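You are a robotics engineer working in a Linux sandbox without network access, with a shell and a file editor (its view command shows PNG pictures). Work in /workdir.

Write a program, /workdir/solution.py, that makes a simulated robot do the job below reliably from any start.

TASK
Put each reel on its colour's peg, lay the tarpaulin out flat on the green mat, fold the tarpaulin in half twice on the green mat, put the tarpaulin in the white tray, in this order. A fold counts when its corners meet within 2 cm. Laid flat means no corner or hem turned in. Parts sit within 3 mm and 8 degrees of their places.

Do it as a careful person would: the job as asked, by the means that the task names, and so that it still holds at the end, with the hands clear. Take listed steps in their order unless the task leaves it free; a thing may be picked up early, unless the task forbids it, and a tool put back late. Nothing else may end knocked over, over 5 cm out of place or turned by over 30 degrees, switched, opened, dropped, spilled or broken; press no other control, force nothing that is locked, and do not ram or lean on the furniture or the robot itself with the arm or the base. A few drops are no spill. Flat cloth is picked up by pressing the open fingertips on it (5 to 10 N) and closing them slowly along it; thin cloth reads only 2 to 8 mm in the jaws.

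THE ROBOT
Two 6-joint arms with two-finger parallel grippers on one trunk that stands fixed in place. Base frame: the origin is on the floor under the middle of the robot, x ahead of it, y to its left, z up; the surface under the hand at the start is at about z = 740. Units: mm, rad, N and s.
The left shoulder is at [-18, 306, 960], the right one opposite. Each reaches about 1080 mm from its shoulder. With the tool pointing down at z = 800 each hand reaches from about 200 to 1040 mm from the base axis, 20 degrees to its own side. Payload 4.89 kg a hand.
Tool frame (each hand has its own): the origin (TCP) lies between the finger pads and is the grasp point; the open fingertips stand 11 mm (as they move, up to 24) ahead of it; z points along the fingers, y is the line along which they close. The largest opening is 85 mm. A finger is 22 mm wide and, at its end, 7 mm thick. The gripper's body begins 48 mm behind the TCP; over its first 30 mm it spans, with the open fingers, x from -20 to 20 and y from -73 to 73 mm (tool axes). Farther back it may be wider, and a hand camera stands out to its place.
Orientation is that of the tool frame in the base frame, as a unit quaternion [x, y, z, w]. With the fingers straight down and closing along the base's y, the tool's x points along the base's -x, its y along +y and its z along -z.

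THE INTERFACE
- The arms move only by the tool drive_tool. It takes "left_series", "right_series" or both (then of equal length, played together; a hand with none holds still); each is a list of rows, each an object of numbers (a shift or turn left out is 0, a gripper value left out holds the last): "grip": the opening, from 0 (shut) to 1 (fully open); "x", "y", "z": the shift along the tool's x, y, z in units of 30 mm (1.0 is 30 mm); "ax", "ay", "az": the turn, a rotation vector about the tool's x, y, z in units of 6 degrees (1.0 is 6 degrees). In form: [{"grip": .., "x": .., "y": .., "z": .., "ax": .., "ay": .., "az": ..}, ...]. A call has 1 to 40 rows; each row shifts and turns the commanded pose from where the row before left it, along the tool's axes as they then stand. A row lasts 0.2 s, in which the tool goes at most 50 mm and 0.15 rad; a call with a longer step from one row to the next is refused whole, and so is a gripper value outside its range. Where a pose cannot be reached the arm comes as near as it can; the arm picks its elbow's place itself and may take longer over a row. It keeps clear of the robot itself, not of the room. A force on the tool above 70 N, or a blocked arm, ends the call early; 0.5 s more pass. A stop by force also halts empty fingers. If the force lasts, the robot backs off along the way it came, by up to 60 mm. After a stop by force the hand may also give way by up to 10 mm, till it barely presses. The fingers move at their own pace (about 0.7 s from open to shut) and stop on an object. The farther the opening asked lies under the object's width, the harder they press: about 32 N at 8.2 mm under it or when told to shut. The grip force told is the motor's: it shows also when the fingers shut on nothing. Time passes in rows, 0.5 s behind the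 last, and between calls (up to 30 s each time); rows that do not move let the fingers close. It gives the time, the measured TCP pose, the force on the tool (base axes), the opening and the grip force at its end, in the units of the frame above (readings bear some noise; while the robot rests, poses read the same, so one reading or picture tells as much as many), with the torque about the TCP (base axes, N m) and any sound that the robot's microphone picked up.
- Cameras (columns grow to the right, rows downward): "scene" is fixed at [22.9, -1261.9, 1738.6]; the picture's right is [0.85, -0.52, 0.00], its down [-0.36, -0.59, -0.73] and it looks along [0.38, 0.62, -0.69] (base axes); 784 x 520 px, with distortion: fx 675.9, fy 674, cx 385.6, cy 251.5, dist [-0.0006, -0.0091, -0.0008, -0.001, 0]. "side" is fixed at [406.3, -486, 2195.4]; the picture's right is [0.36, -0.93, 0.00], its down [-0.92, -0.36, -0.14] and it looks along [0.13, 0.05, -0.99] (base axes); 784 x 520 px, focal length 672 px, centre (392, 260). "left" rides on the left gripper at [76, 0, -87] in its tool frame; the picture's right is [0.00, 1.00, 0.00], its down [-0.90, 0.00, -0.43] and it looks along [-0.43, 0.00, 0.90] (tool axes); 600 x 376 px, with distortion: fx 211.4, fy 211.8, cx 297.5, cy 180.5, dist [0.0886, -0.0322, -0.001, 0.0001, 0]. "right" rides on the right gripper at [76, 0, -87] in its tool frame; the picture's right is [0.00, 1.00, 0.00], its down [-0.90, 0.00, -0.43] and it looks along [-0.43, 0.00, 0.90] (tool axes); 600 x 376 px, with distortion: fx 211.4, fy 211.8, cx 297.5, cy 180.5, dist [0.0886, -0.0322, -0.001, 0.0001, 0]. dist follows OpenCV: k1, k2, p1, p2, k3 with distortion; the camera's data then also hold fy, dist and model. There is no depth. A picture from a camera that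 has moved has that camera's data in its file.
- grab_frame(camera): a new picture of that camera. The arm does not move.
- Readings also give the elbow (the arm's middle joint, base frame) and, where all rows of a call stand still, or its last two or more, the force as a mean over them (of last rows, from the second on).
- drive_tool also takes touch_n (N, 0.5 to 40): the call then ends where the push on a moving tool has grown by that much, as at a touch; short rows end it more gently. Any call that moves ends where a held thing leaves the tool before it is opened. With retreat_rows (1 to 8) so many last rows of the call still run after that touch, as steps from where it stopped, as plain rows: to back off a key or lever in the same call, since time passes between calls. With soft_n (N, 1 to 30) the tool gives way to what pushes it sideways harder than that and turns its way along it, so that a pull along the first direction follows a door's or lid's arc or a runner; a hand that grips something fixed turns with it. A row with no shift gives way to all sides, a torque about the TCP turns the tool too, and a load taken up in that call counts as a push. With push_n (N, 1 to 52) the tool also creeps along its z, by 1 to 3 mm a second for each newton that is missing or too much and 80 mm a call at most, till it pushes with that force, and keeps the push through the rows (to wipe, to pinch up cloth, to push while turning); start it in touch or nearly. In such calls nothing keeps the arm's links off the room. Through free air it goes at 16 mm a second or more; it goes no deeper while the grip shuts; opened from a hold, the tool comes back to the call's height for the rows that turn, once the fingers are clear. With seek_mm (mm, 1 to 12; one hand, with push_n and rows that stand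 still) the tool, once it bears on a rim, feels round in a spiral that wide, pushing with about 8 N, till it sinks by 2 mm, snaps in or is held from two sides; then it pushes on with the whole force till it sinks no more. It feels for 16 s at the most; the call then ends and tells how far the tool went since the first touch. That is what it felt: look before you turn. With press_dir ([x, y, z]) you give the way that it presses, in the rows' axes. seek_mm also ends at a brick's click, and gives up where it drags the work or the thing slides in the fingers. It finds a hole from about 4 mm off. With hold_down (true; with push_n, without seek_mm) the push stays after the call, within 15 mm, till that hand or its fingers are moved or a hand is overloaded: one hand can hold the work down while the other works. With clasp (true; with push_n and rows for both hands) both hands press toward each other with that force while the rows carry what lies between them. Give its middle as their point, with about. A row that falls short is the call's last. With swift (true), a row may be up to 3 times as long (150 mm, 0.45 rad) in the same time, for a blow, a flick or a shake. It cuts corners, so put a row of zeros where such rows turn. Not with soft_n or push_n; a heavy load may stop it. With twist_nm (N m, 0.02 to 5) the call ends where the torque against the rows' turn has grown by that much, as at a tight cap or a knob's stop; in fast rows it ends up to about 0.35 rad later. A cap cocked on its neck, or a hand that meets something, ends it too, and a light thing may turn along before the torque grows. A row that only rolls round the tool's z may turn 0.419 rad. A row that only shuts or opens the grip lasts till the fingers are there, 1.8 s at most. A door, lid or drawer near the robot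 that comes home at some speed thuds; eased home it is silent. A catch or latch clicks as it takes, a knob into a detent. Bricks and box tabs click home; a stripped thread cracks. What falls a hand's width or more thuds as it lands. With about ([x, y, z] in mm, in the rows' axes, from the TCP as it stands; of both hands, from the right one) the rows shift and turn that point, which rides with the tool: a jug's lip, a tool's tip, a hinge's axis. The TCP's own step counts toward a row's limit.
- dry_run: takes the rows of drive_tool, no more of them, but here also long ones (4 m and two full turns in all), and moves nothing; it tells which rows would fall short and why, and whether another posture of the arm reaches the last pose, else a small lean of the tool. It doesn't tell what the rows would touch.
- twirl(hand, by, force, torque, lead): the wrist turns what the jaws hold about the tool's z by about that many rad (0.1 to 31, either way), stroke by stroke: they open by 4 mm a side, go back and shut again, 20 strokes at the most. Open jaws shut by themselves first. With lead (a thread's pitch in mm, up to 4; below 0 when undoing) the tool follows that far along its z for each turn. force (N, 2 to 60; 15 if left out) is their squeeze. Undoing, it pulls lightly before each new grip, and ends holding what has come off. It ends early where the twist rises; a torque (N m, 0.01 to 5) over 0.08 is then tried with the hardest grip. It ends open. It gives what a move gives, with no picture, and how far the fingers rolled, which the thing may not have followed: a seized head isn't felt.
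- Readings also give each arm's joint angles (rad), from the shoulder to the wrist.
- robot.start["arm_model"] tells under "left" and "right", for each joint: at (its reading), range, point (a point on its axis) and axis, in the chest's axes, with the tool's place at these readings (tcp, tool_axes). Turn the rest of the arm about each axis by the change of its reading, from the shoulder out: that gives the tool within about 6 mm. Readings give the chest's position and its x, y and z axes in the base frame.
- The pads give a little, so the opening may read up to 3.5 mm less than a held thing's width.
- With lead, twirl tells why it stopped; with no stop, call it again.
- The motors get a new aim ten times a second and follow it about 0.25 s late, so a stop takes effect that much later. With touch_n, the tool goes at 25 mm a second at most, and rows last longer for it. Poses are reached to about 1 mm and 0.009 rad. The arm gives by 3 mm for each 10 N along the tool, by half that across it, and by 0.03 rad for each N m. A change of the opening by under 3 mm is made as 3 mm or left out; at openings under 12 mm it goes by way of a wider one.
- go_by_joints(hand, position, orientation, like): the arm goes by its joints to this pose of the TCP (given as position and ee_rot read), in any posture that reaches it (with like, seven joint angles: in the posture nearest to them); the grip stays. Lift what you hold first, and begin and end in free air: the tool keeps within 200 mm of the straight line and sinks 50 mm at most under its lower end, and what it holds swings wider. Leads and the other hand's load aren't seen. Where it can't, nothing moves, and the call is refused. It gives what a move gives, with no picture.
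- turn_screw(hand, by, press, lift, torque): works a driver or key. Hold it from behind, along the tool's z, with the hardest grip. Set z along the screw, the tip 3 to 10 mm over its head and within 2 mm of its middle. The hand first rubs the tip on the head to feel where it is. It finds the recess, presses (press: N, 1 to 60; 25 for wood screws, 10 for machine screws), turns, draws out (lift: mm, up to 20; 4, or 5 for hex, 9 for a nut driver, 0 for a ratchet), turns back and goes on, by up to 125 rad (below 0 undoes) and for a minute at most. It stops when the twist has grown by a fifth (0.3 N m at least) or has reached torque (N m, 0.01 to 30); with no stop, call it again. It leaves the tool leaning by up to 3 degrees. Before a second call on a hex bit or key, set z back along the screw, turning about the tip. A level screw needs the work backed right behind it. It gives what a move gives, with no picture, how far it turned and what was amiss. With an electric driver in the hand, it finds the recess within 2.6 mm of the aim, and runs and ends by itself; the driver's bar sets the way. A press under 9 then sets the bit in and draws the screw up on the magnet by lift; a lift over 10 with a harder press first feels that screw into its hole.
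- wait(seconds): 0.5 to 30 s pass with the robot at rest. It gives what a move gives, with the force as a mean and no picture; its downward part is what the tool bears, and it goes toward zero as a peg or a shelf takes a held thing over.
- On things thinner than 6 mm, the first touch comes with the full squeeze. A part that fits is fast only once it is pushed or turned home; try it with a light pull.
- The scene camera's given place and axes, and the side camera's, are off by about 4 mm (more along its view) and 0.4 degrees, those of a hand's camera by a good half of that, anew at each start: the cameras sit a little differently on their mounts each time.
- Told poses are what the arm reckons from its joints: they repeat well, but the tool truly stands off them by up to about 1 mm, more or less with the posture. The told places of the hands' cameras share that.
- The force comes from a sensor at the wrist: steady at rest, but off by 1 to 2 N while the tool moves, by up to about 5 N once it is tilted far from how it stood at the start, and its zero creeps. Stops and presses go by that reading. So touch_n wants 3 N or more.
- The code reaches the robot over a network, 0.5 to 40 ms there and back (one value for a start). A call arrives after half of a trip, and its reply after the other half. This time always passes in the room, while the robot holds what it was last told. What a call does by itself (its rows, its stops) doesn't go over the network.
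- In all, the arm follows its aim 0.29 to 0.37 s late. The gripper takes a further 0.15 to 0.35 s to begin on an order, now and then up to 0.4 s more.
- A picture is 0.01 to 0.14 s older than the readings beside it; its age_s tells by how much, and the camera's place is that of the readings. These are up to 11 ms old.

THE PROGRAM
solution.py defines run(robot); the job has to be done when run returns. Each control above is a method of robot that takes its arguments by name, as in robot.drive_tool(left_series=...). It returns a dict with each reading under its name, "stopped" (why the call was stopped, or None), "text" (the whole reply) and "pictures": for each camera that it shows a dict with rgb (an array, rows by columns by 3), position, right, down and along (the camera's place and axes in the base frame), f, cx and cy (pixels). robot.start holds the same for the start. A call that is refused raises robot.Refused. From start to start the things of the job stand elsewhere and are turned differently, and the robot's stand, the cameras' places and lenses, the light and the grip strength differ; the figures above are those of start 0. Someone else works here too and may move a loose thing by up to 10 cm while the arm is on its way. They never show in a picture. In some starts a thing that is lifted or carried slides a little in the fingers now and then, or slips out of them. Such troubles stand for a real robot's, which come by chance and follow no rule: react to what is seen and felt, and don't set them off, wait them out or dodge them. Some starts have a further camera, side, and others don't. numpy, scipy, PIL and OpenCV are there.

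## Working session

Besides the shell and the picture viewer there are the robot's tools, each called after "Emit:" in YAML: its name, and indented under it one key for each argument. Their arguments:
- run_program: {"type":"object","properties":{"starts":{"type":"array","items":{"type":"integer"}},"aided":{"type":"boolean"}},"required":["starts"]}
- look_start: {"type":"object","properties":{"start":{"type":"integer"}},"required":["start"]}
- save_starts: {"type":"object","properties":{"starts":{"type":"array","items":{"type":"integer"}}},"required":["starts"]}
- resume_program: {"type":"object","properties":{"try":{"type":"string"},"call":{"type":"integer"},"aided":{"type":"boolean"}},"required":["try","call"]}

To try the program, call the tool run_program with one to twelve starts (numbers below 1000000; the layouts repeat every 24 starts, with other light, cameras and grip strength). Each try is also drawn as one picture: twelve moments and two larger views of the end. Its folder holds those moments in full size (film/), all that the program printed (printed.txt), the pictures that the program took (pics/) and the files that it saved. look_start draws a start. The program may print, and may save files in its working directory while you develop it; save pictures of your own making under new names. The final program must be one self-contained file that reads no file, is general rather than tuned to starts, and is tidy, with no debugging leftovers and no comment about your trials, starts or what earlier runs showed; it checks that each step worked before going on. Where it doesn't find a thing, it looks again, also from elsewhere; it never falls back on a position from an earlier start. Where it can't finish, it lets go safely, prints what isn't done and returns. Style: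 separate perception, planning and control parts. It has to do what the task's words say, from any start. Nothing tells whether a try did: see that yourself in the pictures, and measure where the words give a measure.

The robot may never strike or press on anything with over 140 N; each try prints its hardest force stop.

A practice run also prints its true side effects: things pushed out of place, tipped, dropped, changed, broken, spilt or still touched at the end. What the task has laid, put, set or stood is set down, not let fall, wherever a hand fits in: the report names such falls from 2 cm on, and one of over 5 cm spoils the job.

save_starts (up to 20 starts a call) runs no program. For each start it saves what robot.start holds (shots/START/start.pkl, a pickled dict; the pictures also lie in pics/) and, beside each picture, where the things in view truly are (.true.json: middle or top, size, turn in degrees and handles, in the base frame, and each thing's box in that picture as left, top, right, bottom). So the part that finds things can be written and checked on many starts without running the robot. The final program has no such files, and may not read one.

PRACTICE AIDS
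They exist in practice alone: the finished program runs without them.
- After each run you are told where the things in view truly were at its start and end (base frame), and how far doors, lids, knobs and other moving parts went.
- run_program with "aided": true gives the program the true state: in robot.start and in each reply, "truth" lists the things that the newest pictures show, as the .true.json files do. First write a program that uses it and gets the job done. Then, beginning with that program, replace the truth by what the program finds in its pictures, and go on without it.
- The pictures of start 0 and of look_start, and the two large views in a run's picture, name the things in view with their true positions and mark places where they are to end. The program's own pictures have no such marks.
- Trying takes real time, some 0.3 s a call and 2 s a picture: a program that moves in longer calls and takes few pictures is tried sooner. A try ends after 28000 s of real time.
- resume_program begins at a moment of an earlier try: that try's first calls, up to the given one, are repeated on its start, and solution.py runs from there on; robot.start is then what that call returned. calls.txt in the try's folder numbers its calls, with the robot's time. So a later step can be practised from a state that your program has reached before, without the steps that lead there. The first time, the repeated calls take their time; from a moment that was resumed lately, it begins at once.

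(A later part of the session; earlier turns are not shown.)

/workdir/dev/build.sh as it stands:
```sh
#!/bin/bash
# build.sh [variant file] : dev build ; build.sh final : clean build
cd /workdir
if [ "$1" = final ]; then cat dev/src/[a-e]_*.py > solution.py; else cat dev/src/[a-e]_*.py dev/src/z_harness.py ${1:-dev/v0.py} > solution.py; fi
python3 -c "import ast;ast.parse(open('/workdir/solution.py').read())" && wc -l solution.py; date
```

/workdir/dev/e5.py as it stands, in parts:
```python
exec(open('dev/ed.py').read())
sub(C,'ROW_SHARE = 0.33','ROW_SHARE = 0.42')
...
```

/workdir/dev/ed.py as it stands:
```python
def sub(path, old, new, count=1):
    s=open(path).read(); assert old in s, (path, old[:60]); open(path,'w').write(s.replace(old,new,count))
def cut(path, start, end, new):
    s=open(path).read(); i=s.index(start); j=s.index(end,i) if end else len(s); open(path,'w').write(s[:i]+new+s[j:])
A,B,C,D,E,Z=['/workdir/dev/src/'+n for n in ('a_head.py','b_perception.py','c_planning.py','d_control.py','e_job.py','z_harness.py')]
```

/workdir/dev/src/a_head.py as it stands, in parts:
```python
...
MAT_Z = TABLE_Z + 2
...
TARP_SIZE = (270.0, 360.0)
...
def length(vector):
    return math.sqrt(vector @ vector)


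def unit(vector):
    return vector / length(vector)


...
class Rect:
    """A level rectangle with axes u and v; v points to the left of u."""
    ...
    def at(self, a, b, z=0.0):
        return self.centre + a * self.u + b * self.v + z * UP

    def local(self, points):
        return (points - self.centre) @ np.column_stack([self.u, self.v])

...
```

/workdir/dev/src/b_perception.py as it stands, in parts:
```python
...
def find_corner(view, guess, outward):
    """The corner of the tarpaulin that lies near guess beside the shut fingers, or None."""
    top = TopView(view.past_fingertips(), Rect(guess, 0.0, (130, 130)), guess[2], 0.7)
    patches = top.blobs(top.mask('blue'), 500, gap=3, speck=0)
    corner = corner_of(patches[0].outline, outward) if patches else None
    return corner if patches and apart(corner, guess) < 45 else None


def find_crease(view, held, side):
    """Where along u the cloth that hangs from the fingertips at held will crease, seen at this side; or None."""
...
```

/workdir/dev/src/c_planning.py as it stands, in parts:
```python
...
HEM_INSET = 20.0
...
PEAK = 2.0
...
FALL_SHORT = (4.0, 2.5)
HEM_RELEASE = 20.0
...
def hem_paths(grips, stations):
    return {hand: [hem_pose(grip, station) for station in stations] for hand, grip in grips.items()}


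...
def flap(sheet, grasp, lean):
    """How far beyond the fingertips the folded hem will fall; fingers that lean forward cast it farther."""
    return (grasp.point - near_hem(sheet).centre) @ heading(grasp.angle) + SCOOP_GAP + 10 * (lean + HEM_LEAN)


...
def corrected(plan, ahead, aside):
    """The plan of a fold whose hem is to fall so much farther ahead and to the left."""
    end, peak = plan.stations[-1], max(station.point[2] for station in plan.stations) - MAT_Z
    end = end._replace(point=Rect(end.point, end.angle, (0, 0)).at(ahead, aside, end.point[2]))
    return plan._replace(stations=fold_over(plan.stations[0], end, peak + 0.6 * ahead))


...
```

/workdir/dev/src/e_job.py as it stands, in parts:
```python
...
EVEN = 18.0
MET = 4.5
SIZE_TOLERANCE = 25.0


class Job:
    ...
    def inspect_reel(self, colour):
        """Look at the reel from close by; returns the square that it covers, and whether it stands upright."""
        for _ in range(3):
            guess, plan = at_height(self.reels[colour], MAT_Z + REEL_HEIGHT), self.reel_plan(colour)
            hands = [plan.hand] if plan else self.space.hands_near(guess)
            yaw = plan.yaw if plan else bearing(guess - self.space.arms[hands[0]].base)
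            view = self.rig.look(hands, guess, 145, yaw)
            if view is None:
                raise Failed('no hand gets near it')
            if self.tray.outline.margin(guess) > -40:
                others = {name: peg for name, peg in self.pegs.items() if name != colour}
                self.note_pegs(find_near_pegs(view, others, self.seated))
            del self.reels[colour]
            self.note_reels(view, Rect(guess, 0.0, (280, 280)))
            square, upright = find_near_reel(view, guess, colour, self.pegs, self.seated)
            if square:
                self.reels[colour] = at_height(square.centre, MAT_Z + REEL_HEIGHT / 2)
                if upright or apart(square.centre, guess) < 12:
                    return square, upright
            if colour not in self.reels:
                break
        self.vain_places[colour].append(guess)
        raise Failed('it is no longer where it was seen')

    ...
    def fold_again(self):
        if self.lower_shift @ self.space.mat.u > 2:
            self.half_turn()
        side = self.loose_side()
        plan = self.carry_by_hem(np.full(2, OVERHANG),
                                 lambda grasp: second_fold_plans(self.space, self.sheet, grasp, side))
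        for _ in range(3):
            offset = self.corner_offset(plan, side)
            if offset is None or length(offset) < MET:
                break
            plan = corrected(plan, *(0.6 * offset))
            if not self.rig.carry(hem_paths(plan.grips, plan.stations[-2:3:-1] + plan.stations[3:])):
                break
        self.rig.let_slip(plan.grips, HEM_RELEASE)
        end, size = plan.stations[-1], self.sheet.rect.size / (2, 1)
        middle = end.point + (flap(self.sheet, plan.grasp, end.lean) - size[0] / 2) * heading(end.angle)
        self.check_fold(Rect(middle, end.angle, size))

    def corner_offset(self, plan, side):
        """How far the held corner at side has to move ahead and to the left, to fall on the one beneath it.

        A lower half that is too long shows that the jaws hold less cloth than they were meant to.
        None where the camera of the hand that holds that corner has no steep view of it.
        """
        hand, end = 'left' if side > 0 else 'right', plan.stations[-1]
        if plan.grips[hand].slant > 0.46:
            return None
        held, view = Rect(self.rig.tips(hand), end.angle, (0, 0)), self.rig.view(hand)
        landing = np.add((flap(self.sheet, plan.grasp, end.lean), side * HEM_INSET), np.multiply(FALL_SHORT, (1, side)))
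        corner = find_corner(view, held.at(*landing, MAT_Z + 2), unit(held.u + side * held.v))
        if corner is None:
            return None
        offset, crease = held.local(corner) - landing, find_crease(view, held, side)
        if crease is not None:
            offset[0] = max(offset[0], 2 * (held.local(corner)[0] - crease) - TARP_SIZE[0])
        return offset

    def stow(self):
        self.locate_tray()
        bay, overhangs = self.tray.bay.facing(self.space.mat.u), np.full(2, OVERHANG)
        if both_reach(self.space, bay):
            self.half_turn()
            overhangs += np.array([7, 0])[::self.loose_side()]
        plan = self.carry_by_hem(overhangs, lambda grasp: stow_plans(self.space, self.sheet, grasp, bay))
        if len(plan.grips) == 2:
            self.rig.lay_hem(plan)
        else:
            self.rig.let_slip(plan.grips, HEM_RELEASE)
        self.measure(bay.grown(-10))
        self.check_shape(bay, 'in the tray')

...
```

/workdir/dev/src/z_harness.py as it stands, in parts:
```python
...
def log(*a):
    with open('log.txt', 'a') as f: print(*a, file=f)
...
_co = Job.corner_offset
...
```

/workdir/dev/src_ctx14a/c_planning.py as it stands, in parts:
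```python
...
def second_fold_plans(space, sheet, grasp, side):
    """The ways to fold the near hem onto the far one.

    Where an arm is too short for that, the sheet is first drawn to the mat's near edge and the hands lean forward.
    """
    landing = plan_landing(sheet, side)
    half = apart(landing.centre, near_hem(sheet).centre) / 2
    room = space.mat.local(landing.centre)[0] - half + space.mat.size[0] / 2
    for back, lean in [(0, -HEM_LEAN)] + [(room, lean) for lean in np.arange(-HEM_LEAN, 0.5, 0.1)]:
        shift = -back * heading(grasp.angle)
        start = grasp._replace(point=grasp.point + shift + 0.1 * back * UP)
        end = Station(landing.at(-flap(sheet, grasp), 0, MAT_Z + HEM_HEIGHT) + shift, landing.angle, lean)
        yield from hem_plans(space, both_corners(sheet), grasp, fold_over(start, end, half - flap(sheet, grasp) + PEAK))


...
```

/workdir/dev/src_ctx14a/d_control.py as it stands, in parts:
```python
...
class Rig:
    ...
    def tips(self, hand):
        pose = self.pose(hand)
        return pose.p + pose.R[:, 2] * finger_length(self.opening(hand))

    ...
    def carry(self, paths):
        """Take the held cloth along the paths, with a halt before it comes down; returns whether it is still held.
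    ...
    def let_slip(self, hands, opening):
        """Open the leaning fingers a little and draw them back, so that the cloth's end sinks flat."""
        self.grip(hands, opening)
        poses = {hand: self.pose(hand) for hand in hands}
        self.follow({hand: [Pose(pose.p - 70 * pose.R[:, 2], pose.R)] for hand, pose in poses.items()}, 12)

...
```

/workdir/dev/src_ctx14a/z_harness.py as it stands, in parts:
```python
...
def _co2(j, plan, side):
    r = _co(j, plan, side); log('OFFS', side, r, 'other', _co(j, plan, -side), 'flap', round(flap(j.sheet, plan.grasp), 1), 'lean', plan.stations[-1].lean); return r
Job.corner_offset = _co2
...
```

```bash
cd /workdir; for r in 046_start254 053_start254 054_start254 055_start978 060_start2403; do echo $r $(grep -E "^(PEAK|FALL_SHORT|HEM_HEIGHT|OVERHANG|SCOOP_GAP|HEM_LEAN|SCOOP_LEAN|BAY_RELEASE) =" runs/$r/solution.py); done; diff <(sed -n '/^def near_hem/,/^def laid_in/p' runs/054_start254/solution.py) <(sed -n '/^def near_hem/,/^def laid_in/p' runs/055_start978/solution.py); for d in runs/062_*; do echo -n "${d:5} "; grep -E "^OFFS" $d/log.txt | sed 's/other x//; s/OFFS//; s/lean.*//' | tr '\n' ';'; echo; done
```

```text
046_start254 OVERHANG = 25.0 SCOOP_LEAN = 0.7 SCOOP_GAP = 5.0 HEM_LEAN = 0.2 HEM_HEIGHT = 12.0 PEAK = 2.0
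053_start254 OVERHANG = 25.0 SCOOP_LEAN = 0.7 SCOOP_GAP = 5.0 HEM_LEAN = 0.2 HEM_HEIGHT = 12.0 PEAK = 2.0
054_start254 OVERHANG = 25.0 SCOOP_LEAN = 0.7 SCOOP_GAP = 5.0 HEM_LEAN = 0.2 HEM_HEIGHT = 12.0 PEAK = 2.0 FALL_SHORT = (4.0, 2.5) BAY_RELEASE = 34.0
055_start978 OVERHANG = 25.0 SCOOP_LEAN = 0.7 SCOOP_GAP = 5.0 HEM_LEAN = 0.2 HEM_HEIGHT = 12.0 PEAK = 2.0 FALL_SHORT = (4.0, 2.5) BAY_RELEASE = 34.0
060_start2403 OVERHANG = 25.0 SCOOP_LEAN = 0.7 SCOOP_GAP = 5.0 HEM_LEAN = 0.2 HEM_HEIGHT = 12.0 PEAK = 2.0 FALL_SHORT = (4.0, 2.5) BAY_RELEASE = 34.0
062_start1019  -1 None  flap 23.9 ;
062_start2403  -1 [-3.2  3.5]  flap 22.5 ; -1 [1.7 3.4]  flap 22.5 ;
062_start960  -1 [ 4.7 -3.1]  flap 28.5 ; -1 [ 9.2 -0.7]  flap 28.5 ; -1 [-2.2 -3.1]  flap 28.5 ;
062_start961  -1 [-5.3 -2.6]  flap 22.9 ; -1 [ 0.5 -1.2]  flap 22.9 ;
062_start964  -1 [-4.4 -3.4]  flap 23.6 ; -1 [-0.5 -1.9]  flap 23.6 ;
062_start972  -1 [7.1 5.3]  flap 22.7 ; -1 [2.4 1.6]  flap 22.7 ;
062_start975  -1 [ 2.5 -4. ]  flap 23.3 ; -1 [-1.3 -0.5]  flap 23.3 ;
062_start977  -1 [ 5.7 -7. ]  flap 24.1 ; -1 [1.3 0.7]  flap 24.1 ;
062_start978  -1 [-9.1 -1.8]  flap 22.6 ; -1 [-2.1  1. ]  flap 22.6 ;
062_start984  -1 [ 7.  -1.9]  flap 27.1 ; -1 [10.4 -0.4]  flap 27.1 ; -1 [-3.9 -2.5]  flap 27.1 ;
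```

```bash
cd /workdir; cp dev/src/b_perception.py dev/src/a_head.py dev/src/z_harness.py /tmp/; cp dev/src_ctx14a/c_planning.py dev/src_ctx14a/e_job.py dev/src_ctx14a/z_harness.py dev/src/; cat > /tmp/e.py <<'EOF'
exec(open('dev/ed.py').read())
sub(C,'FALL_SHORT = (4.0, 2.5)','FALL_SHORT = (5.5, 2.5)')
sub(E,'''MET = 4.5
''','''MET = 4.5
SURPLUS = 7.5
''')
cut(E,'''        for _ in range(3):
            offset = self.corner_offset(plan, side)''','''        self.rig.let_slip(plan.grips, HEM_RELEASE)
        end, size''','''        plan = self.match_corners(plan, side)
''')
cut(E,'''    def corner_offset(self, plan, side):''','''    def stow(self):''','''    def match_corners(self, plan, side):
        """Lay the held hem down anew till its corner at side is over the one beneath it; returns the last plan."""
        missing = 0.0
        for _ in range(5):
            seen = self.corner_offset(plan, side)
            if seen is None:
                break
            offset, surplus = seen
            if length(offset + (missing, 0)) < MET and surplus > SURPLUS:
                # The hands are in place, yet the lower half is too long: the jaws hold less cloth than was meant.
                missing = surplus - offset[0]
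            offset[0] += missing
            if length(offset) < MET:
                break
            plan = corrected(plan, *(0.6 * offset))
            if not self.rig.carry(hem_paths(plan.grips, plan.stations[-2:3:-1] + plan.stations[3:])):
                break
        return plan

    def corner_offset(self, plan, side):
        """How far the held corner at side has to move ahead and to the left, and how much longer the lower half is.

        None where the camera of the hand that holds that corner has no steep view of it.
        """
        hand = 'left' if side > 0 else 'right'
        if plan.grips[hand].slant > 0.46:
            return None
        held, view = Rect(self.rig.tips(hand), plan.stations[-1].angle, (0, 0)), self.rig.view(hand)
        landing = held.at(flap(self.sheet, plan.grasp) + FALL_SHORT[0], side * (HEM_INSET + FALL_SHORT[1]), MAT_Z + 2)
        corner, crease = find_corner(view, landing, unit(held.u + side * held.v)), find_crease(view, held, side)
        if corner is None or crease is None:
            return None
        return held.local(corner) - held.local(landing), 2 * (held.local(corner)[0] - crease) - TARP_SIZE[0]

''')
sub(Z,'''log('OFFS', side, r, 'other', _co(j, plan, -side), 'flap',''','''log('OFFS', side, r and r[0], 'other', r and round(r[1], 1), 'flap',''')
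EOF
python3 /tmp/e.py; sed -n '/def fold_again/,/def stow/p' dev/src/e_job.py; awk 'length>120{print FILENAME": "FNR}' dev/src/[a-e]*
cat > dev/v_flap.py <<'EOF'
def variant(k):
    if k not in (5, 13, 11, 15): return {}
    real = flap
    log('FAKE flap +13')
    return {'flap': lambda *a: real(*a) + 13}
EOF
dev/build.sh dev/v_flap.py
```

```text
    def fold_again(self):
        if self.lower_shift @ self.space.mat.u > 2:
            self.half_turn()
        side = self.loose_side()
        plan = self.carry_by_hem(np.full(2, OVERHANG),
                                 lambda grasp: second_fold_plans(self.space, self.sheet, grasp, side))
        plan = self.match_corners(plan, side)
        self.rig.let_slip(plan.grips, HEM_RELEASE)
        end, size = plan.stations[-1], self.sheet.rect.size / (2, 1)
        middle = end.point + (flap(self.sheet, plan.grasp) - size[0] / 2) * heading(end.angle)
        self.check_fold(Rect(middle, end.angle, size))

    def match_corners(self, plan, side):
        """Lay the held hem down anew till its corner at side is over the one beneath it; returns the last plan."""
        missing = 0.0
        for _ in range(5):
            seen = self.corner_offset(plan, side)
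            if seen is None:
                break
            offset, surplus = seen
            if length(offset + (missing, 0)) < MET and surplus > SURPLUS:
                # The hands are in place, yet the lower half is too long: the jaws hold less cloth than was meant.
                missing = surplus - offset[0]
            offset[0] += missing
            if length(offset) < MET:
                break
            plan = corrected(plan, *(0.6 * offset))
            if not self.rig.carry(hem_paths(plan.grips, plan.stations[-2:3:-1] + plan.stations[3:])):
                break
        return plan

    def corner_offset(self, plan, side):
        """How far the held corner at side has to move ahead and to the left, and how much longer the lower half is.

        None where the camera of the hand that holds that corner has no steep view of it.
        """
        hand = 'left' if side > 0 else 'right'
        if plan.grips[hand].slant > 0.46:
            return None
        held, view = Rect(self.rig.tips(hand), plan.stations[-1].angle, (0, 0)), self.rig.view(hand)
        landing = held.at(flap(self.sheet, plan.grasp) + FALL_SHORT[0], side * (HEM_INSET + FALL_SHORT[1]), MAT_Z + 2)
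        corner, crease = find_corner(view, landing, unit(held.u + side * held.v)), find_crease(view, held, side)
        if corner is None or crease is None:
            return None
        return held.local(corner) - held.local(landing), 2 * (held.local(corner)[0] - crease) - TARP_SIZE[0]

    def stow(self):
2063 solution.py
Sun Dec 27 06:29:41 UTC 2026
```

```bash
cd /workdir; grep -l "OFFS -\?1 None" runs/0[3-6]*/log.txt | tr '\n' ' '; python3 - <<'EOF'
exec(open('dev/ed.py').read())
sub(C,'PEAK = 2.0\n','')
sub(C,'half - flap(sheet, grasp) + PEAK))','half - flap(sheet, grasp)))')
EOF
dev/build.sh dev/v_flap.py
```

```text
runs/034_start0/log.txt runs/035_start0/log.txt runs/036_start0/log.txt runs/038_start263/log.txt runs/040_start983/log.txt runs/055_start1019/log.txt runs/062_start1019/log.txt 2062 solution.py
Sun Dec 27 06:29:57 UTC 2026
```

Emit:
run_program:
  starts: [1019,1029,2403,977,964,975,978,976,979,960]
  aided: true

```text
start 1019: the program ran to its end; ended at 326 s after 162 calls; force stops 0; side effects: none; picture: runs/063_start1019/film.png
truly, at the start (base frame, mm): red strap reel middle [861.0, 227.0, 755.0], turned 114.0 degrees; yellow strap reel middle [831.0, 55.0, 755.0], turned -160.0 degrees; green strap reel middle [770.0, 235.0, 755.0], turned -39.0 degrees; black strap reel middle [821.0, 147.0, 755.0], turned 113.0 degrees; tarpaulin middle [860.0, 553.0, 741.0], its own corners [[1050.0, 689.0, 740.0], [690.0, 696.0, 736.0], [675.0, 426.0, 744.0], [1036.0, 419.0, 741.0]], 100% lying open; green mat top [810.0, 240.0, 742.0], turned -90.0 degrees; white tray top [853.0, -95.0, 745.0], turned -90.0 degrees; white tray middle [815.0, -95.0, 758.0], turned -90.0 degrees; spare servo middle [732.0, -255.0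, 750.0], turned -82.0 degrees
truly, at the end (base frame, mm): red strap reel middle [690.0, -22.0, 758.0], turned 114.0 degrees; yellow strap reel middle [689.0, -70.0, 758.0], turned -160.0 degrees; green strap reel middle [690.0, -119.0, 758.0], turned -40.0 degrees; black strap reel middle [690.0, -169.0, 758.0], turned 112.0 degrees; tarpaulin middle [850.0, -92.0, 753.0], its own corners [[791.0, -5.0, 760.0], [794.0, -12.0, 758.0], [792.0, -2.0, 757.0], [803.0, -10.0, 756.0]], 26% lying open; green mat top [810.0, 240.0, 742.0], turned -90.0 degrees; white tray top [853.0, -95.0, 745.0], turned -90.0 degrees; spare servo middle [732.0, -255.0, 750.0], turned -82.0 degrees; spares box inner wall middle [666.0, -450.0, 741.0], turned to -0.0 degrees (shut 90.0, open 0.0); spares box left front ear middle [725.0, -337.0, 741.0], turned to -0.0 degrees (shut 90.0, open 0.0); spares box wall top middle [695.0, -450.0, 741.0], turned to -0.0 degrees (shut 90.0, open 0.0); spares box front wall middle [725.0, -450.0, 741.0], turned to -0.0 degrees (shut 90.0, open 0.0)
truly, parts that move: spares box left front ear turns from 90 (shut) to 0 (open) degrees: -0 at the start, -0 to -0 on the way, -0 at the end; spares box left side turns from 90 (shut) to 0 (open) degrees: -0 at the start, -0 to -0 on the way, -0 at the end; spares box inner wall turns from 90 (shut) to 0 (open) degrees: -0 at the start, -0 to -0 on the way, -0 at the end; spares box wall top turns from 90 (shut) to 0 (open) degrees: -0 at the start, -0 to -0 on the way, -0 at the end; spares box front wall turns from 90 (shut) to 0 (open) degrees: -0 at the start, -0 to -0 on the way, -0 at the end; spares box left back ear turns from 90 (shut) to 0 (open) degrees: 0 at the start, 0 to 0 on the way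, 0 at the end; spares box left lid wing turns from 90 (shut) to 0 (open) degrees: 0 at the start, 0 to 0 on the way, 0 at the end; spares box back wall turns from 90 (shut) to 0 (open) degrees: -0 at the start, -0 to -0 on the way, -0 at the end
Done.

start 1029: the program ran to its end; ended at 320 s after 166 calls; force stops 0; side effects: none; picture: runs/063_start1029/film.png
truly, at the start (base frame, mm): red strap reel middle [685.0, 157.0, 755.0], turned 100.0 degrees; yellow strap reel middle [770.0, 88.0, 755.0], turned 55.0 degrees; green strap reel middle [631.0, 41.0, 755.0], turned 151.0 degrees; black strap reel middle [597.0, 253.0, 755.0], turned -154.0 degrees; tarpaulin middle [658.0, 505.0, 741.0], its own corners [[846.0, 643.0, 735.0], [486.0, 645.0, 735.0], [476.0, 376.0, 735.0], [836.0, 374.0, 743.0]], 100% lying open; green mat top [710.0, 190.0, 742.0], turned -90.0 degrees; white tray top [753.0, -145.0, 745.0], turned -90.0 degrees; white tray middle [715.0, -145.0, 758.0], turned -90.0 degrees; spare servo middle [632.0, -305.0, 750.0], turned -82.0 degrees; bearing packet middle [740.0, -305.0, 749.0], turned -96.0 degrees; spares box left front ear middle [625.0, -387.0, 741.0], turned to -0.0 degrees (shut 90.0, open 0.0); spares box left side middle [714.0, -387.0, 741.0], turned to -0.0 degrees (shut 90.0, open 0.0)
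truly, at the end (base frame, mm): red strap reel middle [590.0, -71.0, 758.0], turned 101.0 degrees; yellow strap reel middle [590.0, -120.0, 758.0], turned 55.0 degrees; green strap reel middle [590.0, -169.0, 758.0], turned 150.0 degrees; black strap reel middle [590.0, -218.0, 758.0], turned -154.0 degrees; tarpaulin middle [751.0, -146.0, 753.0], its own corners [[695.0, -61.0, 750.0], [694.0, -69.0, 751.0], [684.0, -66.0, 746.0], [700.0, -65.0, 746.0]], 25% lying open; green mat top [710.0, 190.0, 742.0], turned -90.0 degrees; white tray top [753.0, -145.0, 745.0], turned -90.0 degrees; spare servo middle [632.0, -305.0, 750.0], turned -82.0 degrees; spares box left front ear middle [625.0, -387.0, 741.0], turned to -0.0 degrees (shut 90.0, open 0.0); spares box inner wall middle [566.0, -500.0, 741.0], turned to -0.0 degrees (shut 90.0, open 0.0); spares box wall top middle [595.0, -500.0, 741.0], turned to -0.0 degrees (shut 90.0, open 0.0); spares box front wall middle [625.0, -500.0, 741.0], turned to -0.0 degrees (shut 90.0, open 0.0); spares box left side middle [714.0, -387.0, 741.0], turned to -0.0 degrees (shut 90.0, open 0.0); bearing packet middle [740.0, -305.0, 749.0], turned -96.0 degrees; spares box middle [714.0, -500.0, 741.0], turned -90.0 degrees; spares box right front ear middle [625.0, -613.0, 741.0], turned to -0.0 degrees (shut 90.0, open 0.0)
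truly, parts that move: spares box left front ear turns from 90 (shut) to 0 (open) degrees: -0 at the start, -0 to -0 on the way, -0 at the end; spares box left side turns from 90 (shut) to 0 (open) degrees: -0 at the start, -0 to -0 on the way, -0 at the end; spares box inner wall turns from 90 (shut) to 0 (open) degrees: -0 at the start, -0 to -0 on the way, -0 at the end; spares box wall top turns from 90 (shut) to 0 (open) degrees: -0 at the start, -0 to -0 on the way, -0 at the end; spares box front wall turns from 90 (shut) to 0 (open) degrees: -0 at the start, -0 to -0 on the way, -0 at the end; spares box left back ear turns from 90 (shut) to 0 (open) degrees: 0 at the start, 0 to 0 on the way, 0 at the end; spares box left lid wing turns from 90 (shut) to 0 (open) degrees: 0 at the start, 0 to 0 on the way, 0 at the end; spares box right front ear turns from 90 (shut) to 0 (open) degrees: -0 at the start, -0 to -0 on the way, -0 at the end
Done.

start 2403: the program ran to its end; ended at 347 s after 184 calls; force stops 0; side effects: none; picture: runs/063_start2403/film.png
truly, at the start (base frame, mm): red strap reel middle [677.0, 112.0, 755.0], turned 63.0 degrees; yellow strap reel middle [624.0, 169.0, 755.0], turned -133.0 degrees; green strap reel middle [589.0, 241.0, 755.0], turned 76.0 degrees; black strap reel middle [775.0, 117.0, 755.0], turned 178.0 degrees; tarpaulin middle [675.0, 570.0, 742.0], its own corners [[857.0, 699.0, 756.0], [510.0, 697.0, 743.0], [494.0, 439.0, 742.0], [854.0, 441.0, 744.0]], 100% lying open; green mat top [710.0, 240.0, 742.0], turned -90.0 degrees; white tray top [753.0, -95.0, 745.0], turned -90.0 degrees; white tray middle [715.0, -95.0, 758.0], turned -90.0 degrees; spare servo middle [632.0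, -255.0, 750.0], turned -82.0 degrees; bearing packet middle [740.0, -255.0, 749.0], turned -96.0 degrees; spares box left front ear middle [625.0, -337.0, 741.0], turned to -0.0 degrees (shut 90.0, open 0.0)
truly, at the end (base frame, mm): red strap reel middle [589.0, -22.0, 758.0], turned 63.0 degrees; yellow strap reel middle [590.0, -71.0, 758.0], turned -132.0 degrees; green strap reel middle [589.0, -120.0, 758.0], turned 76.0 degrees; black strap reel middle [589.0, -169.0, 758.0], turned 178.0 degrees; tarpaulin middle [752.0, -91.0, 751.0], its own corners [[692.0, -4.0, 752.0], [694.0, -11.0, 750.0], [691.0, -8.0, 749.0], [685.0, -9.0, 746.0]], 27% lying open; green mat top [710.0, 240.0, 742.0], turned -90.0 degrees; white tray top [753.0, -95.0, 745.0], turned -90.0 degrees; spare servo middle [632.0, -255.0, 750.0], turned -82.0 degrees; spares box left front ear middle [625.0, -337.0, 741.0], turned to -0.0 degrees (shut 90.0, open 0.0); spares box inner wall middle [566.0, -450.0, 741.0], turned to -0.0 degrees (shut 90.0, open 0.0); spares box wall top middle [595.0, -450.0, 741.0], turned to -0.0 degrees (shut 90.0, open 0.0); spares box front wall middle [625.0, -450.0, 741.0], turned to -0.0 degrees (shut 90.0, open 0.0); spares box left side middle [714.0, -337.0, 741.0], turned to -0.0 degrees (shut 90.0, open 0.0); bearing packet middle [740.0, -255.0, 749.0], turned -96.0 degrees; white tray middle [715.0, -95.0, 758.0], turned -90.0 degrees
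truly, parts that move: spares box left front ear turns from 90 (shut) to 0 (open) degrees: -0 at the start, -0 to -0 on the way, -0 at the end; spares box left side turns from 90 (shut) to 0 (open) degrees: -0 at the start, -0 to -0 on the way, -0 at the end; spares box inner wall turns from 90 (shut) to 0 (open) degrees: -0 at the start, -0 to -0 on the way, -0 at the end; spares box wall top turns from 90 (shut) to 0 (open) degrees: -0 at the start, -0 to -0 on the way, -0 at the end; spares box front wall turns from 90 (shut) to 0 (open) degrees: -0 at the start, -0 to -0 on the way, -0 at the end; spares box left back ear turns from 90 (shut) to 0 (open) degrees: 0 at the start, 0 to 0 on the way, 0 at the end; spares box left lid wing turns from 90 (shut) to 0 (open) degrees: 0 at the start, 0 to 0 on the way, 0 at the end; spares box back wall turns from 90 (shut) to 0 (open) degrees: -0 at the start, -0 to -0 on the way, -0 at the end
Done.

start 977: the program ran to its end; ended at 344 s after 179 calls; force stops 0; side effects: none; picture: runs/063_start977/film.png
truly, at the start (base frame, mm): red strap reel middle [600.0, 162.0, 755.0], turned 170.0 degrees; yellow strap reel middle [698.0, 241.0, 755.0], turned 16.0 degrees; green strap reel middle [717.0, 327.0, 755.0], turned 137.0 degrees; black strap reel middle [621.0, 108.0, 755.0], turned 75.0 degrees; tarpaulin middle [681.0, 608.0, 741.0], its own corners [[861.0, 749.0, 755.0], [505.0, 743.0, 737.0], [503.0, 473.0, 744.0], [863.0, 484.0, 741.0]], 100% lying open; green mat top [660.0, 290.0, 742.0], turned -90.0 degrees; white tray top [703.0, -45.0, 745.0], turned -90.0 degrees; white tray middle [665.0, -45.0, 758.0], turned -90.0 degrees; spare servo middle [582.0, -205.0,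 750.0], turned -82.0 degrees; bearing packet middle [690.0, -205.0, 749.0], turned -96.0 degrees; spares box left front ear middle [575.0, -287.0, 741.0], turned to -0.0 degrees (shut 90.0, open 0.0); spares box left side middle [664.0, -287.0, 741.0], turned to -0.0 degrees (shut 90.0, open 0.0)
truly, at the end (base frame, mm): red strap reel middle [540.0, 29.0, 758.0], turned 170.0 degrees; yellow strap reel middle [540.0, -20.0, 758.0], turned 15.0 degrees; green strap reel middle [540.0, -69.0, 758.0], turned 137.0 degrees; black strap reel middle [540.0, -118.0, 758.0], turned 75.0 degrees; tarpaulin middle [703.0, -45.0, 752.0], its own corners [[643.0, 46.0, 749.0], [643.0, 39.0, 748.0], [642.0, 37.0, 746.0], [654.0, 34.0, 746.0]], 24% lying open; green mat top [660.0, 290.0, 742.0], turned -90.0 degrees; white tray top [703.0, -45.0, 745.0], turned -90.0 degrees; spares box left front ear middle [575.0, -287.0, 741.0], turned to -0.0 degrees (shut 90.0, open 0.0); spare servo middle [582.0, -205.0, 750.0], turned -82.0 degrees; spares box inner wall middle [516.0, -400.0, 741.0], turned to -0.0 degrees (shut 90.0, open 0.0); spares box wall top middle [545.0, -400.0, 741.0], turned to -0.0 degrees (shut 90.0, open 0.0); spares box front wall middle [575.0, -400.0, 741.0], turned to -0.0 degrees (shut 90.0, open 0.0); spares box left side middle [664.0, -287.0, 741.0], turned to -0.0 degrees (shut 90.0, open 0.0); bearing packet middle [690.0, -205.0, 749.0], turned -96.0 degrees; spares box middle [664.0, -400.0, 741.0], turned -90.0 degrees; spares box right front ear middle [575.0, -513.0, 741.0], turned to -0.0 degrees (shut 90.0, open 0.0)
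truly, parts that move: spares box left front ear turns from 90 (shut) to 0 (open) degrees: -0 at the start, -0 to -0 on the way, -0 at the end; spares box left side turns from 90 (shut) to 0 (open) degrees: -0 at the start, -0 to -0 on the way, -0 at the end; spares box inner wall turns from 90 (shut) to 0 (open) degrees: -0 at the start, -0 to -0 on the way, -0 at the end; spares box wall top turns from 90 (shut) to 0 (open) degrees: -0 at the start, -0 to -0 on the way, -0 at the end; spares box front wall turns from 90 (shut) to 0 (open) degrees: -0 at the start, -0 to -0 on the way, -0 at the end; spares box left back ear turns from 90 (shut) to 0 (open) degrees: 0 at the start, 0 to 0 on the way, 0 at the end; spares box left lid wing turns from 90 (shut) to 0 (open) degrees: 0 at the start, 0 to 0 on the way, 0 at the end; spares box right side turns from 90 (shut) to 0 (open) degrees: -0 at the start, -0 to -0 on the way, -0 at the end
Done.

start 964: the program ran to its end; ended at 359 s after 188 calls; force stops 0; side effects: none; picture: runs/063_start964/film.png
truly, at the start (base frame, mm): red strap reel middle [800.0, 205.0, 755.0], turned 14.0 degrees; yellow strap reel middle [726.0, 212.0, 755.0], turned -153.0 degrees; green strap reel middle [841.0, 105.0, 755.0], turned 78.0 degrees; black strap reel middle [631.0, 281.0, 755.0], turned 128.0 degrees; tarpaulin middle [714.0, 602.0, 741.0], its own corners [[901.0, 741.0, 738.0], [541.0, 741.0, 739.0], [532.0, 471.0, 744.0], [893.0, 472.0, 743.0]], 100% lying open; green mat top [710.0, 290.0, 742.0], turned -90.0 degrees; white tray top [753.0, -45.0, 745.0], turned -90.0 degrees; white tray middle [715.0, -45.0, 758.0], turned -90.0 degrees; spare servo middle [632.0, -205.0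, 750.0], turned -82.0 degrees; bearing packet middle [740.0, -205.0, 749.0], turned -96.0 degrees; spares box left front ear middle [625.0, -287.0, 741.0], turned to -0.0 degrees (shut 90.0, open 0.0); spares box left side middle [714.0, -287.0, 741.0], turned to -0.0 degrees (shut 90.0, open 0.0)
truly, at the end (base frame, mm): red strap reel middle [591.0, 28.0, 758.0], turned 15.0 degrees; yellow strap reel middle [590.0, -20.0, 758.0], turned 162.0 degrees; green strap reel middle [591.0, -70.0, 758.0], turned 78.0 degrees; black strap reel middle [590.0, -119.0, 758.0], turned 137.0 degrees; tarpaulin middle [753.0, -43.0, 753.0], its own corners [[698.0, 46.0, 749.0], [697.0, 38.0, 749.0], [693.0, 43.0, 747.0], [704.0, 39.0, 746.0]], 24% lying open; green mat top [710.0, 290.0, 742.0], turned -90.0 degrees; white tray top [753.0, -45.0, 745.0], turned -90.0 degrees; spare servo middle [632.0, -205.0, 750.0], turned -82.0 degrees; spares box left front ear middle [625.0, -287.0, 741.0], turned to -0.0 degrees (shut 90.0, open 0.0); spares box inner wall middle [566.0, -400.0, 741.0], turned to -0.0 degrees (shut 90.0, open 0.0); spares box wall top middle [595.0, -400.0, 741.0], turned to -0.0 degrees (shut 90.0, open 0.0); spares box front wall middle [625.0, -400.0, 741.0], turned to -0.0 degrees (shut 90.0, open 0.0); spares box left side middle [714.0, -287.0, 741.0], turned to -0.0 degrees (shut 90.0, open 0.0); bearing packet middle [740.0, -205.0, 749.0], turned -96.0 degrees; spares box middle [714.0, -400.0, 741.0], turned -90.0 degrees
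truly, parts that move: spares box left front ear turns from 90 (shut) to 0 (open) degrees: -0 at the start, -0 to -0 on the way, -0 at the end; spares box left side turns from 90 (shut) to 0 (open) degrees: -0 at the start, -0 to -0 on the way, -0 at the end; spares box inner wall turns from 90 (shut) to 0 (open) degrees: -0 at the start, -0 to -0 on the way, -0 at the end; spares box wall top turns from 90 (shut) to 0 (open) degrees: -0 at the start, -0 to -0 on the way, -0 at the end; spares box front wall turns from 90 (shut) to 0 (open) degrees: -0 at the start, -0 to -0 on the way, -0 at the end; spares box left back ear turns from 90 (shut) to 0 (open) degrees: 0 at the start, 0 to 0 on the way, 0 at the end; spares box left lid wing turns from 90 (shut) to 0 (open) degrees: 0 at the start, 0 to 0 on the way, 0 at the end; spares box right front ear turns from 90 (shut) to 0 (open) degrees: -0 at the start, -0 to -0 on the way, -0 at the end
The black reel: stopped in row 5 (left hand): the held thing left the tool; the commanded pose is now the measured one.
Done.

start 975: the program ran to its end; ended at 312 s after 166 calls; force stops 0; side effects: none; picture: runs/063_start975/film.png
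truly, at the start (base frame, mm): red strap reel middle [836.0, 151.0, 755.0], turned -28.0 degrees; yellow strap reel middle [623.0, 167.0, 755.0], turned -74.0 degrees; green strap reel middle [830.0, 97.0, 755.0], turned 173.0 degrees; black strap reel middle [626.0, 89.0, 755.0], turned 114.0 degrees; tarpaulin middle [727.0, 562.0, 741.0], its own corners [[910.0, 693.0, 727.0], [557.0, 699.0, 739.0], [545.0, 437.0, 745.0], [905.0, 431.0, 741.0]], 100% lying open; green mat top [710.0, 240.0, 742.0], turned -90.0 degrees; white tray top [753.0, -95.0, 745.0], turned -90.0 degrees; white tray middle [715.0, -95.0, 758.0], turned -90.0 degrees; spare servo middle [632.0, -255.0, 750.0], turned -82.0 degrees; bearing packet middle [740.0, -255.0, 749.0], turned -96.0 degrees; spares box left front ear middle [625.0, -337.0, 741.0], turned to -0.0 degrees (shut 90.0, open 0.0); spares box left side middle [714.0, -337.0, 741.0], turned to -0.0 degrees (shut 90.0, open 0.0); spares box left back ear middle [802.0, -337.0, 741.0], turned to 0.0 degrees (shut 90.0, open 0.0); spares box inner wall middle [566.0, -450.0, 741.0], turned to -0.0 degrees (shut 90.0, open 0.0); spares box wall top middle [595.0, -450.0, 741.0], turned to -0.0 degrees (shut 90.0, open 0.0); spares box front wall middle [625.0, -450.0, 741.0], turned to -0.0 degrees (shut 90.0, open 0.0)
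truly, at the end (base frame, mm): red strap reel middle [589.0, -22.0, 758.0], turned -28.0 degrees; yellow strap reel middle [590.0, -71.0, 758.0], turned -74.0 degrees; green strap reel middle [590.0, -120.0, 758.0], turned 172.0 degrees; black strap reel middle [590.0, -169.0, 758.0], turned 114.0 degrees; tarpaulin middle [753.0, -89.0, 753.0], its own corners [[701.0, -3.0, 750.0], [700.0, -11.0, 750.0], [694.0, -4.0, 747.0], [704.0, -7.0, 746.0]], 25% lying open; green mat top [710.0, 240.0, 742.0], turned -90.0 degrees; white tray top [753.0, -95.0, 745.0], turned -90.0 degrees; spare servo middle [632.0, -255.0, 750.0], turned -82.0 degrees; spares box left front ear middle [625.0, -337.0, 741.0], turned to -0.0 degrees (shut 90.0, open 0.0); spares box inner wall middle [566.0, -450.0, 741.0], turned to -0.0 degrees (shut 90.0, open 0.0); spares box wall top middle [595.0, -450.0, 741.0], turned to -0.0 degrees (shut 90.0, open 0.0); spares box front wall middle [625.0, -450.0, 741.0], turned to -0.0 degrees (shut 90.0, open 0.0); spares box left side middle [714.0, -337.0, 741.0], turned to -0.0 degrees (shut 90.0, open 0.0); bearing packet middle [740.0, -255.0, 749.0], turned -96.0 degrees; white tray middle [715.0, -95.0, 758.0], turned -90.0 degrees
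truly, parts that move: spares box left front ear turns from 90 (shut) to 0 (open) degrees: -0 at the start, -0 to -0 on the way, -0 at the end; spares box left side turns from 90 (shut) to 0 (open) degrees: -0 at the start, -0 to -0 on the way, -0 at the end; spares box left back ear turns from 90 (shut) to 0 (open) degrees: 0 at the start, 0 to 0 on the way, 0 at the end; spares box inner wall turns from 90 (shut) to 0 (open) degrees: -0 at the start, -0 to -0 on the way, -0 at the end; spares box wall top turns from 90 (shut) to 0 (open) degrees: -0 at the start, -0 to -0 on the way, -0 at the end; spares box front wall turns from 90 (shut) to 0 (open) degrees: -0 at the start, -0 to -0 on the way, -0 at the end; spares box left lid wing turns from 90 (shut) to 0 (open) degrees: 0 at the start, 0 to 0 on the way, 0 at the end; spares box right front ear turns from 90 (shut) to 0 (open) degrees: -0 at the start, -0 to -0 on the way, -0 at the end
Done.

start 978: the program ran to its end; ended at 332 s after 174 calls; force stops 0; side effects: none; picture: runs/063_start978/film.png
truly, at the start (base frame, mm): red strap reel middle [677.0, 11.0, 755.0], turned -164.0 degrees; yellow strap reel middle [828.0, 92.0, 755.0], turned -38.0 degrees; green strap reel middle [839.0, -38.0, 755.0], turned -46.0 degrees; black strap reel middle [705.0, 187.0, 755.0], turned -73.0 degrees; tarpaulin middle [768.0, 454.0, 741.0], its own corners [[971.0, 567.0, 741.0], [628.0, 599.0, 763.0], [570.0, 350.0, 744.0], [927.0, 301.0, 741.0]], 100% lying open; green mat top [710.0, 140.0, 742.0], turned -90.0 degrees; white tray top [753.0, -195.0, 745.0], turned -90.0 degrees; white tray middle [715.0, -195.0, 758.0], turned -90.0 degrees; spare servo middle [632.0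, -355.0, 750.0], turned -82.0 degrees
truly, at the end (base frame, mm): red strap reel middle [590.0, -123.0, 758.0], turned -165.0 degrees; yellow strap reel middle [591.0, -171.0, 758.0], turned -38.0 degrees; green strap reel middle [590.0, -220.0, 758.0], turned -61.0 degrees; black strap reel middle [591.0, -269.0, 758.0], turned -75.0 degrees; tarpaulin middle [753.0, -192.0, 752.0], its own corners [[699.0, -106.0, 749.0], [700.0, -115.0, 751.0], [694.0, -107.0, 746.0], [706.0, -110.0, 746.0]], 25% lying open; green mat top [710.0, 140.0, 742.0], turned -90.0 degrees; white tray top [753.0, -195.0, 745.0], turned -90.0 degrees; spare servo middle [632.0, -355.0, 750.0], turned -82.0 degrees; spares box left front ear middle [625.0, -437.0, 741.0], turned to -0.0 degrees (shut 90.0, open 0.0); spares box inner wall middle [566.0, -550.0, 741.0], turned to -0.0 degrees (shut 90.0, open 0.0); spares box wall top middle [595.0, -550.0, 741.0], turned to -0.0 degrees (shut 90.0, open 0.0); spares box front wall middle [625.0, -550.0, 741.0], turned to -0.0 degrees (shut 90.0, open 0.0); spares box left side middle [714.0, -437.0, 741.0], turned to -0.0 degrees (shut 90.0, open 0.0); bearing packet middle [740.0, -355.0, 749.0], turned -96.0 degrees; white tray middle [715.0, -195.0, 758.0], turned -90.0 degrees; spares box middle [714.0, -550.0, 741.0], turned -90.0 degrees
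truly, parts that move: spares box left front ear turns from 90 (shut) to 0 (open) degrees: -0 at the start, -0 to -0 on the way, -0 at the end; spares box left side turns from 90 (shut) to 0 (open) degrees: -0 at the start, -0 to -0 on the way, -0 at the end; spares box inner wall turns from 90 (shut) to 0 (open) degrees: -0 at the start, -0 to -0 on the way, -0 at the end; spares box wall top turns from 90 (shut) to 0 (open) degrees: -0 at the start, -0 to -0 on the way, -0 at the end; spares box front wall turns from 90 (shut) to 0 (open) degrees: -0 at the start, -0 to -0 on the way, -0 at the end; spares box left back ear turns from 90 (shut) to 0 (open) degrees: 0 at the start, 0 to 0 on the way, 0 at the end; spares box left lid wing turns from 90 (shut) to 0 (open) degrees: 0 at the start, 0 to 0 on the way, 0 at the end; spares box right front ear turns from 90 (shut) to 0 (open) degrees: -0 at the start, -0 to -0 on the way, -0 at the end
The black reel: it is no longer where it was seen.
Done.

start 976: the program ran to its end; ended at 354 s after 187 calls; force stops 0; side effects: none; picture: runs/063_start976/film.png
truly, at the start (base frame, mm): red strap reel middle [829.0, 114.0, 755.0], turned 149.0 degrees; yellow strap reel middle [649.0, -10.0, 755.0], turned -109.0 degrees; green strap reel middle [747.0, -5.0, 755.0], turned 124.0 degrees; black strap reel middle [575.0, 95.0, 755.0], turned -16.0 degrees; tarpaulin middle [711.0, 473.0, 742.0], its own corners [[890.0, 599.0, 762.0], [541.0, 599.0, 761.0], [530.0, 343.0, 745.0], [891.0, 347.0, 743.0]], 99% lying open; green mat top [710.0, 140.0, 742.0], turned -90.0 degrees; white tray top [753.0, -195.0, 745.0], turned -90.0 degrees; white tray middle [715.0, -195.0, 758.0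], turned -90.0 degrees; spare servo middle [632.0, -355.0, 750.0], turned -82.0 degrees; bearing packet middle [740.0, -355.0, 749.0], turned -96.0 degrees
truly, at the end (base frame, mm): red strap reel middle [590.0, -122.0, 758.0], turned 149.0 degrees; yellow strap reel middle [589.0, -171.0, 758.0], turned -109.0 degrees; green strap reel middle [590.0, -219.0, 758.0], turned 119.0 degrees; black strap reel middle [590.0, -269.0, 758.0], turned -16.0 degrees; tarpaulin middle [752.0, -192.0, 752.0], its own corners [[698.0, -104.0, 749.0], [697.0, -110.0, 748.0], [689.0, -112.0, 746.0], [701.0, -113.0, 746.0]], 26% lying open; green mat top [710.0, 140.0, 742.0], turned -90.0 degrees; white tray top [753.0, -195.0, 745.0], turned -90.0 degrees; spare servo middle [632.0, -355.0, 750.0], turned -82.0 degrees; spares box left front ear middle [625.0, -437.0, 741.0], turned to -0.0 degrees (shut 90.0, open 0.0); spares box inner wall middle [566.0, -550.0, 741.0], turned to -0.0 degrees (shut 90.0, open 0.0); spares box wall top middle [595.0, -550.0, 741.0], turned to -0.0 degrees (shut 90.0, open 0.0); spares box front wall middle [625.0, -550.0, 741.0], turned to -0.0 degrees (shut 90.0, open 0.0); spares box left side middle [714.0, -437.0, 741.0], turned to -0.0 degrees (shut 90.0, open 0.0); bearing packet middle [740.0, -355.0, 749.0], turned -96.0 degrees; white tray middle [715.0, -195.0, 758.0], turned -90.0 degrees; spares box middle [714.0, -550.0, 741.0], turned -90.0 degrees
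truly, parts that move: spares box left front ear turns from 90 (shut) to 0 (open) degrees: -0 at the start, -0 to -0 on the way, -0 at the end; spares box left side turns from 90 (shut) to 0 (open) degrees: -0 at the start, -0 to -0 on the way, -0 at the end; spares box inner wall turns from 90 (shut) to 0 (open) degrees: -0 at the start, -0 to -0 on the way, -0 at the end; spares box wall top turns from 90 (shut) to 0 (open) degrees: -0 at the start, -0 to -0 on the way, -0 at the end; spares box front wall turns from 90 (shut) to 0 (open) degrees: -0 at the start, -0 to -0 on the way, -0 at the end; spares box left back ear turns from 90 (shut) to 0 (open) degrees: 0 at the start, 0 to 0 on the way, 0 at the end; spares box left lid wing turns from 90 (shut) to 0 (open) degrees: 0 at the start, 0 to 0 on the way, 0 at the end; spares box right front ear turns from 90 (shut) to 0 (open) degrees: -0 at the start, -0 to -0 on the way, -0 at the end
The green reel: the fingers missed it.
Done.

start 979: the program ran to its end; ended at 327 s after 175 calls; force stops 0; side effects: none; picture: runs/063_start979/film.png
truly, at the start (base frame, mm): red strap reel middle [573.0, 73.0, 755.0], turned 102.0 degrees; yellow strap reel middle [522.0, 12.0, 755.0], turned -11.0 degrees; green strap reel middle [492.0, 238.0, 755.0], turned -25.0 degrees; black strap reel middle [655.0, 44.0, 755.0], turned -24.0 degrees; tarpaulin middle [563.0, 463.0, 741.0], its own corners [[750.0, 596.0, 731.0], [396.0, 599.0, 744.0], [381.0, 337.0, 745.0], [739.0, 331.0, 743.0]], 100% lying open; green mat top [560.0, 140.0, 742.0], turned -90.0 degrees; white tray top [603.0, -195.0, 745.0], turned -90.0 degrees; white tray middle [565.0, -195.0, 758.0], turned -90.0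 degrees; bearing packet middle [590.0, -355.0, 749.0], turned -96.0 degrees; spare servo middle [482.0, -355.0, 750.0], turned -82.0 degrees; spares box left back ear middle [652.0, -437.0, 741.0], turned to 0.0 degrees (shut 90.0, open 0.0); spares box left side middle [564.0, -437.0, 741.0], turned to -0.0 degrees (shut 90.0, open 0.0); spares box left lid wing middle [742.0, -447.0, 741.0], turned to 0.0 degrees (shut 90.0, open 0.0); spares box left front ear middle [475.0, -437.0, 741.0], turned to -0.0 degrees (shut 90.0, open 0.0)
truly, at the end (base frame, mm): red strap reel middle [440.0, -122.0, 758.0], turned 103.0 degrees; yellow strap reel middle [439.0, -170.0, 758.0], turned -11.0 degrees; green strap reel middle [441.0, -220.0, 758.0], turned -25.0 degrees; black strap reel middle [440.0, -268.0, 758.0], turned -9.0 degrees; tarpaulin middle [602.0, -191.0, 751.0], its own corners [[550.0, -103.0, 752.0], [549.0, -110.0, 751.0], [543.0, -102.0, 750.0], [552.0, -106.0, 746.0]], 26% lying open; green mat top [560.0, 140.0, 742.0], turned -90.0 degrees; white tray top [603.0, -195.0, 745.0], turned -90.0 degrees; spares box left front ear middle [475.0, -437.0, 741.0], turned to -0.0 degrees (shut 90.0, open 0.0); spare servo middle [482.0, -355.0, 750.0], turned -82.0 degrees; spares box front wall middle [475.0, -550.0, 741.0], turned to -0.0 degrees (shut 90.0, open 0.0); spares box wall top middle [445.0, -550.0, 741.0], turned to -0.0 degrees (shut 90.0, open 0.0); spares box left side middle [564.0, -437.0, 741.0], turned to -0.0 degrees (shut 90.0, open 0.0); spares box inner wall middle [416.0, -550.0, 741.0], turned to -0.0 degrees (shut 90.0, open 0.0); spares box middle [564.0, -550.0, 741.0], turned -90.0 degrees; bearing packet middle [590.0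, -355.0, 749.0], turned -96.0 degrees; spares box left back ear middle [652.0, -437.0, 741.0], turned to 0.0 degrees (shut 90.0, open 0.0)
truly, parts that move: spares box left back ear turns from 90 (shut) to 0 (open) degrees: 0 at the start, 0 to 0 on the way, 0 at the end; spares box left side turns from 90 (shut) to 0 (open) degrees: -0 at the start, -0 to -0 on the way, -0 at the end; spares box left lid wing turns from 90 (shut) to 0 (open) degrees: 0 at the start, 0 to 0 on the way, 0 at the end; spares box left front ear turns from 90 (shut) to 0 (open) degrees: -0 at the start, -0 to -0 on the way, -0 at the end; spares box inner wall turns from 90 (shut) to 0 (open) degrees: -0 at the start, -0 to -0 on the way, -0 at the end; spares box wall top turns from 90 (shut) to 0 (open) degrees: -0 at the start, -0 to -0 on the way, -0 at the end; spares box front wall turns from 90 (shut) to 0 (open) degrees: -0 at the start, -0 to -0 on the way, -0 at the end; spares box right front ear turns from 90 (shut) to 0 (open) degrees: -0 at the start, -0 to -0 on the way, -0 at the end
Done.

start 960: the program ran to its end; ended at 342 s after 188 calls; force stops 0; side effects: none; picture: runs/063_start960/film.png
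truly, at the start (base frame, mm): red strap reel middle [610.0, -623.0, 755.0], turned -151.0 degrees; yellow strap reel middle [541.0, -532.0, 755.0], turned -167.0 degrees; green strap reel middle [606.0, -323.0, 755.0], turned -153.0 degrees; black strap reel middle [485.0, -445.0, 755.0], turned 73.0 degrees; tarpaulin middle [882.0, -227.0, 741.0], its own corners [[1109.0, -261.0, 745.0], [856.0, -9.0, 743.0], [664.0, -189.0, 745.0], [917.0, -445.0, 741.0]], 100% lying open; green mat top [636.0, -438.0, 742.0], turned -135.0 degrees; white tray top [430.0, -706.0, 745.0], turned -135.0 degrees; white tray middle [403.0, -679.0, 758.0], turned -135.0 degrees; spare servo middle [232.0, -733.0, 750.0], turned -127.0 degrees; bearing packet middle [308.0, -810.0, 749.0], turned -141.0 degrees
truly, at the end (base frame, mm): red strap reel middle [367.0, -539.0, 758.0], turned -151.0 degrees; yellow strap reel middle [331.0, -574.0, 758.0], turned -167.0 degrees; green strap reel middle [297.0, -608.0, 758.0], turned -153.0 degrees; black strap reel middle [263.0, -643.0, 758.0], turned 73.0 degrees; tarpaulin middle [428.0, -717.0, 749.0], its own corners [[532.0, -760.0, 746.0], [516.0, -756.0, 746.0], [524.0, -762.0, 754.0], [522.0, -764.0, 750.0]], 27% lying open; green mat top [636.0, -438.0, 742.0], turned -135.0 degrees; white tray top [430.0, -706.0, 745.0], turned -135.0 degrees; white tray middle [403.0, -679.0, 758.0], turned -135.0 degrees; bearing packet middle [308.0, -810.0, 749.0], turned -141.0 degrees; spare servo middle [232.0, -733.0, 750.0], turned -127.0 degrees; spares box left side middle [231.0, -849.0, 741.0], turned to -0.0 degrees (shut 90.0, open 0.0); spares box left front ear middle [168.0, -786.0, 741.0], turned to -0.0 degrees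 (shut 90.0, open 0.0); spares box left back ear middle [293.0, -912.0, 741.0], turned to 0.0 degrees (shut 90.0, open 0.0); spares box left lid wing middle [350.0, -982.0, 741.0], turned to 0.0 degrees (shut 90.0, open 0.0)
truly, parts that move: spares box left front ear turns from 90 (shut) to 0 (open) degrees: -0 at the start, -0 to -0 on the way, -0 at the end; spares box left side turns from 90 (shut) to 0 (open) degrees: -0 at the start, -0 to -0 on the way, -0 at the end; spares box left back ear turns from 90 (shut) to 0 (open) degrees: 0 at the start, 0 to 0 on the way, 0 at the end; spares box inner wall turns from 90 (shut) to 0 (open) degrees: -0 at the start, -0 to -0 on the way, -0 at the end; spares box wall top turns from 90 (shut) to 0 (open) degrees: -0 at the start, -0 to -0 on the way, -0 at the end; spares box front wall turns from 90 (shut) to 0 (open) degrees: -0 at the start, -0 to -0 on the way, -0 at the end; spares box left lid wing turns from 90 (shut) to 0 (open) degrees: 0 at the start, 0 to 0 on the way, 0 at the end; spares box back wall turns from 90 (shut) to 0 (open) degrees: -0 at the start, -0 to -0 on the way, -0 at the end
Done.
```

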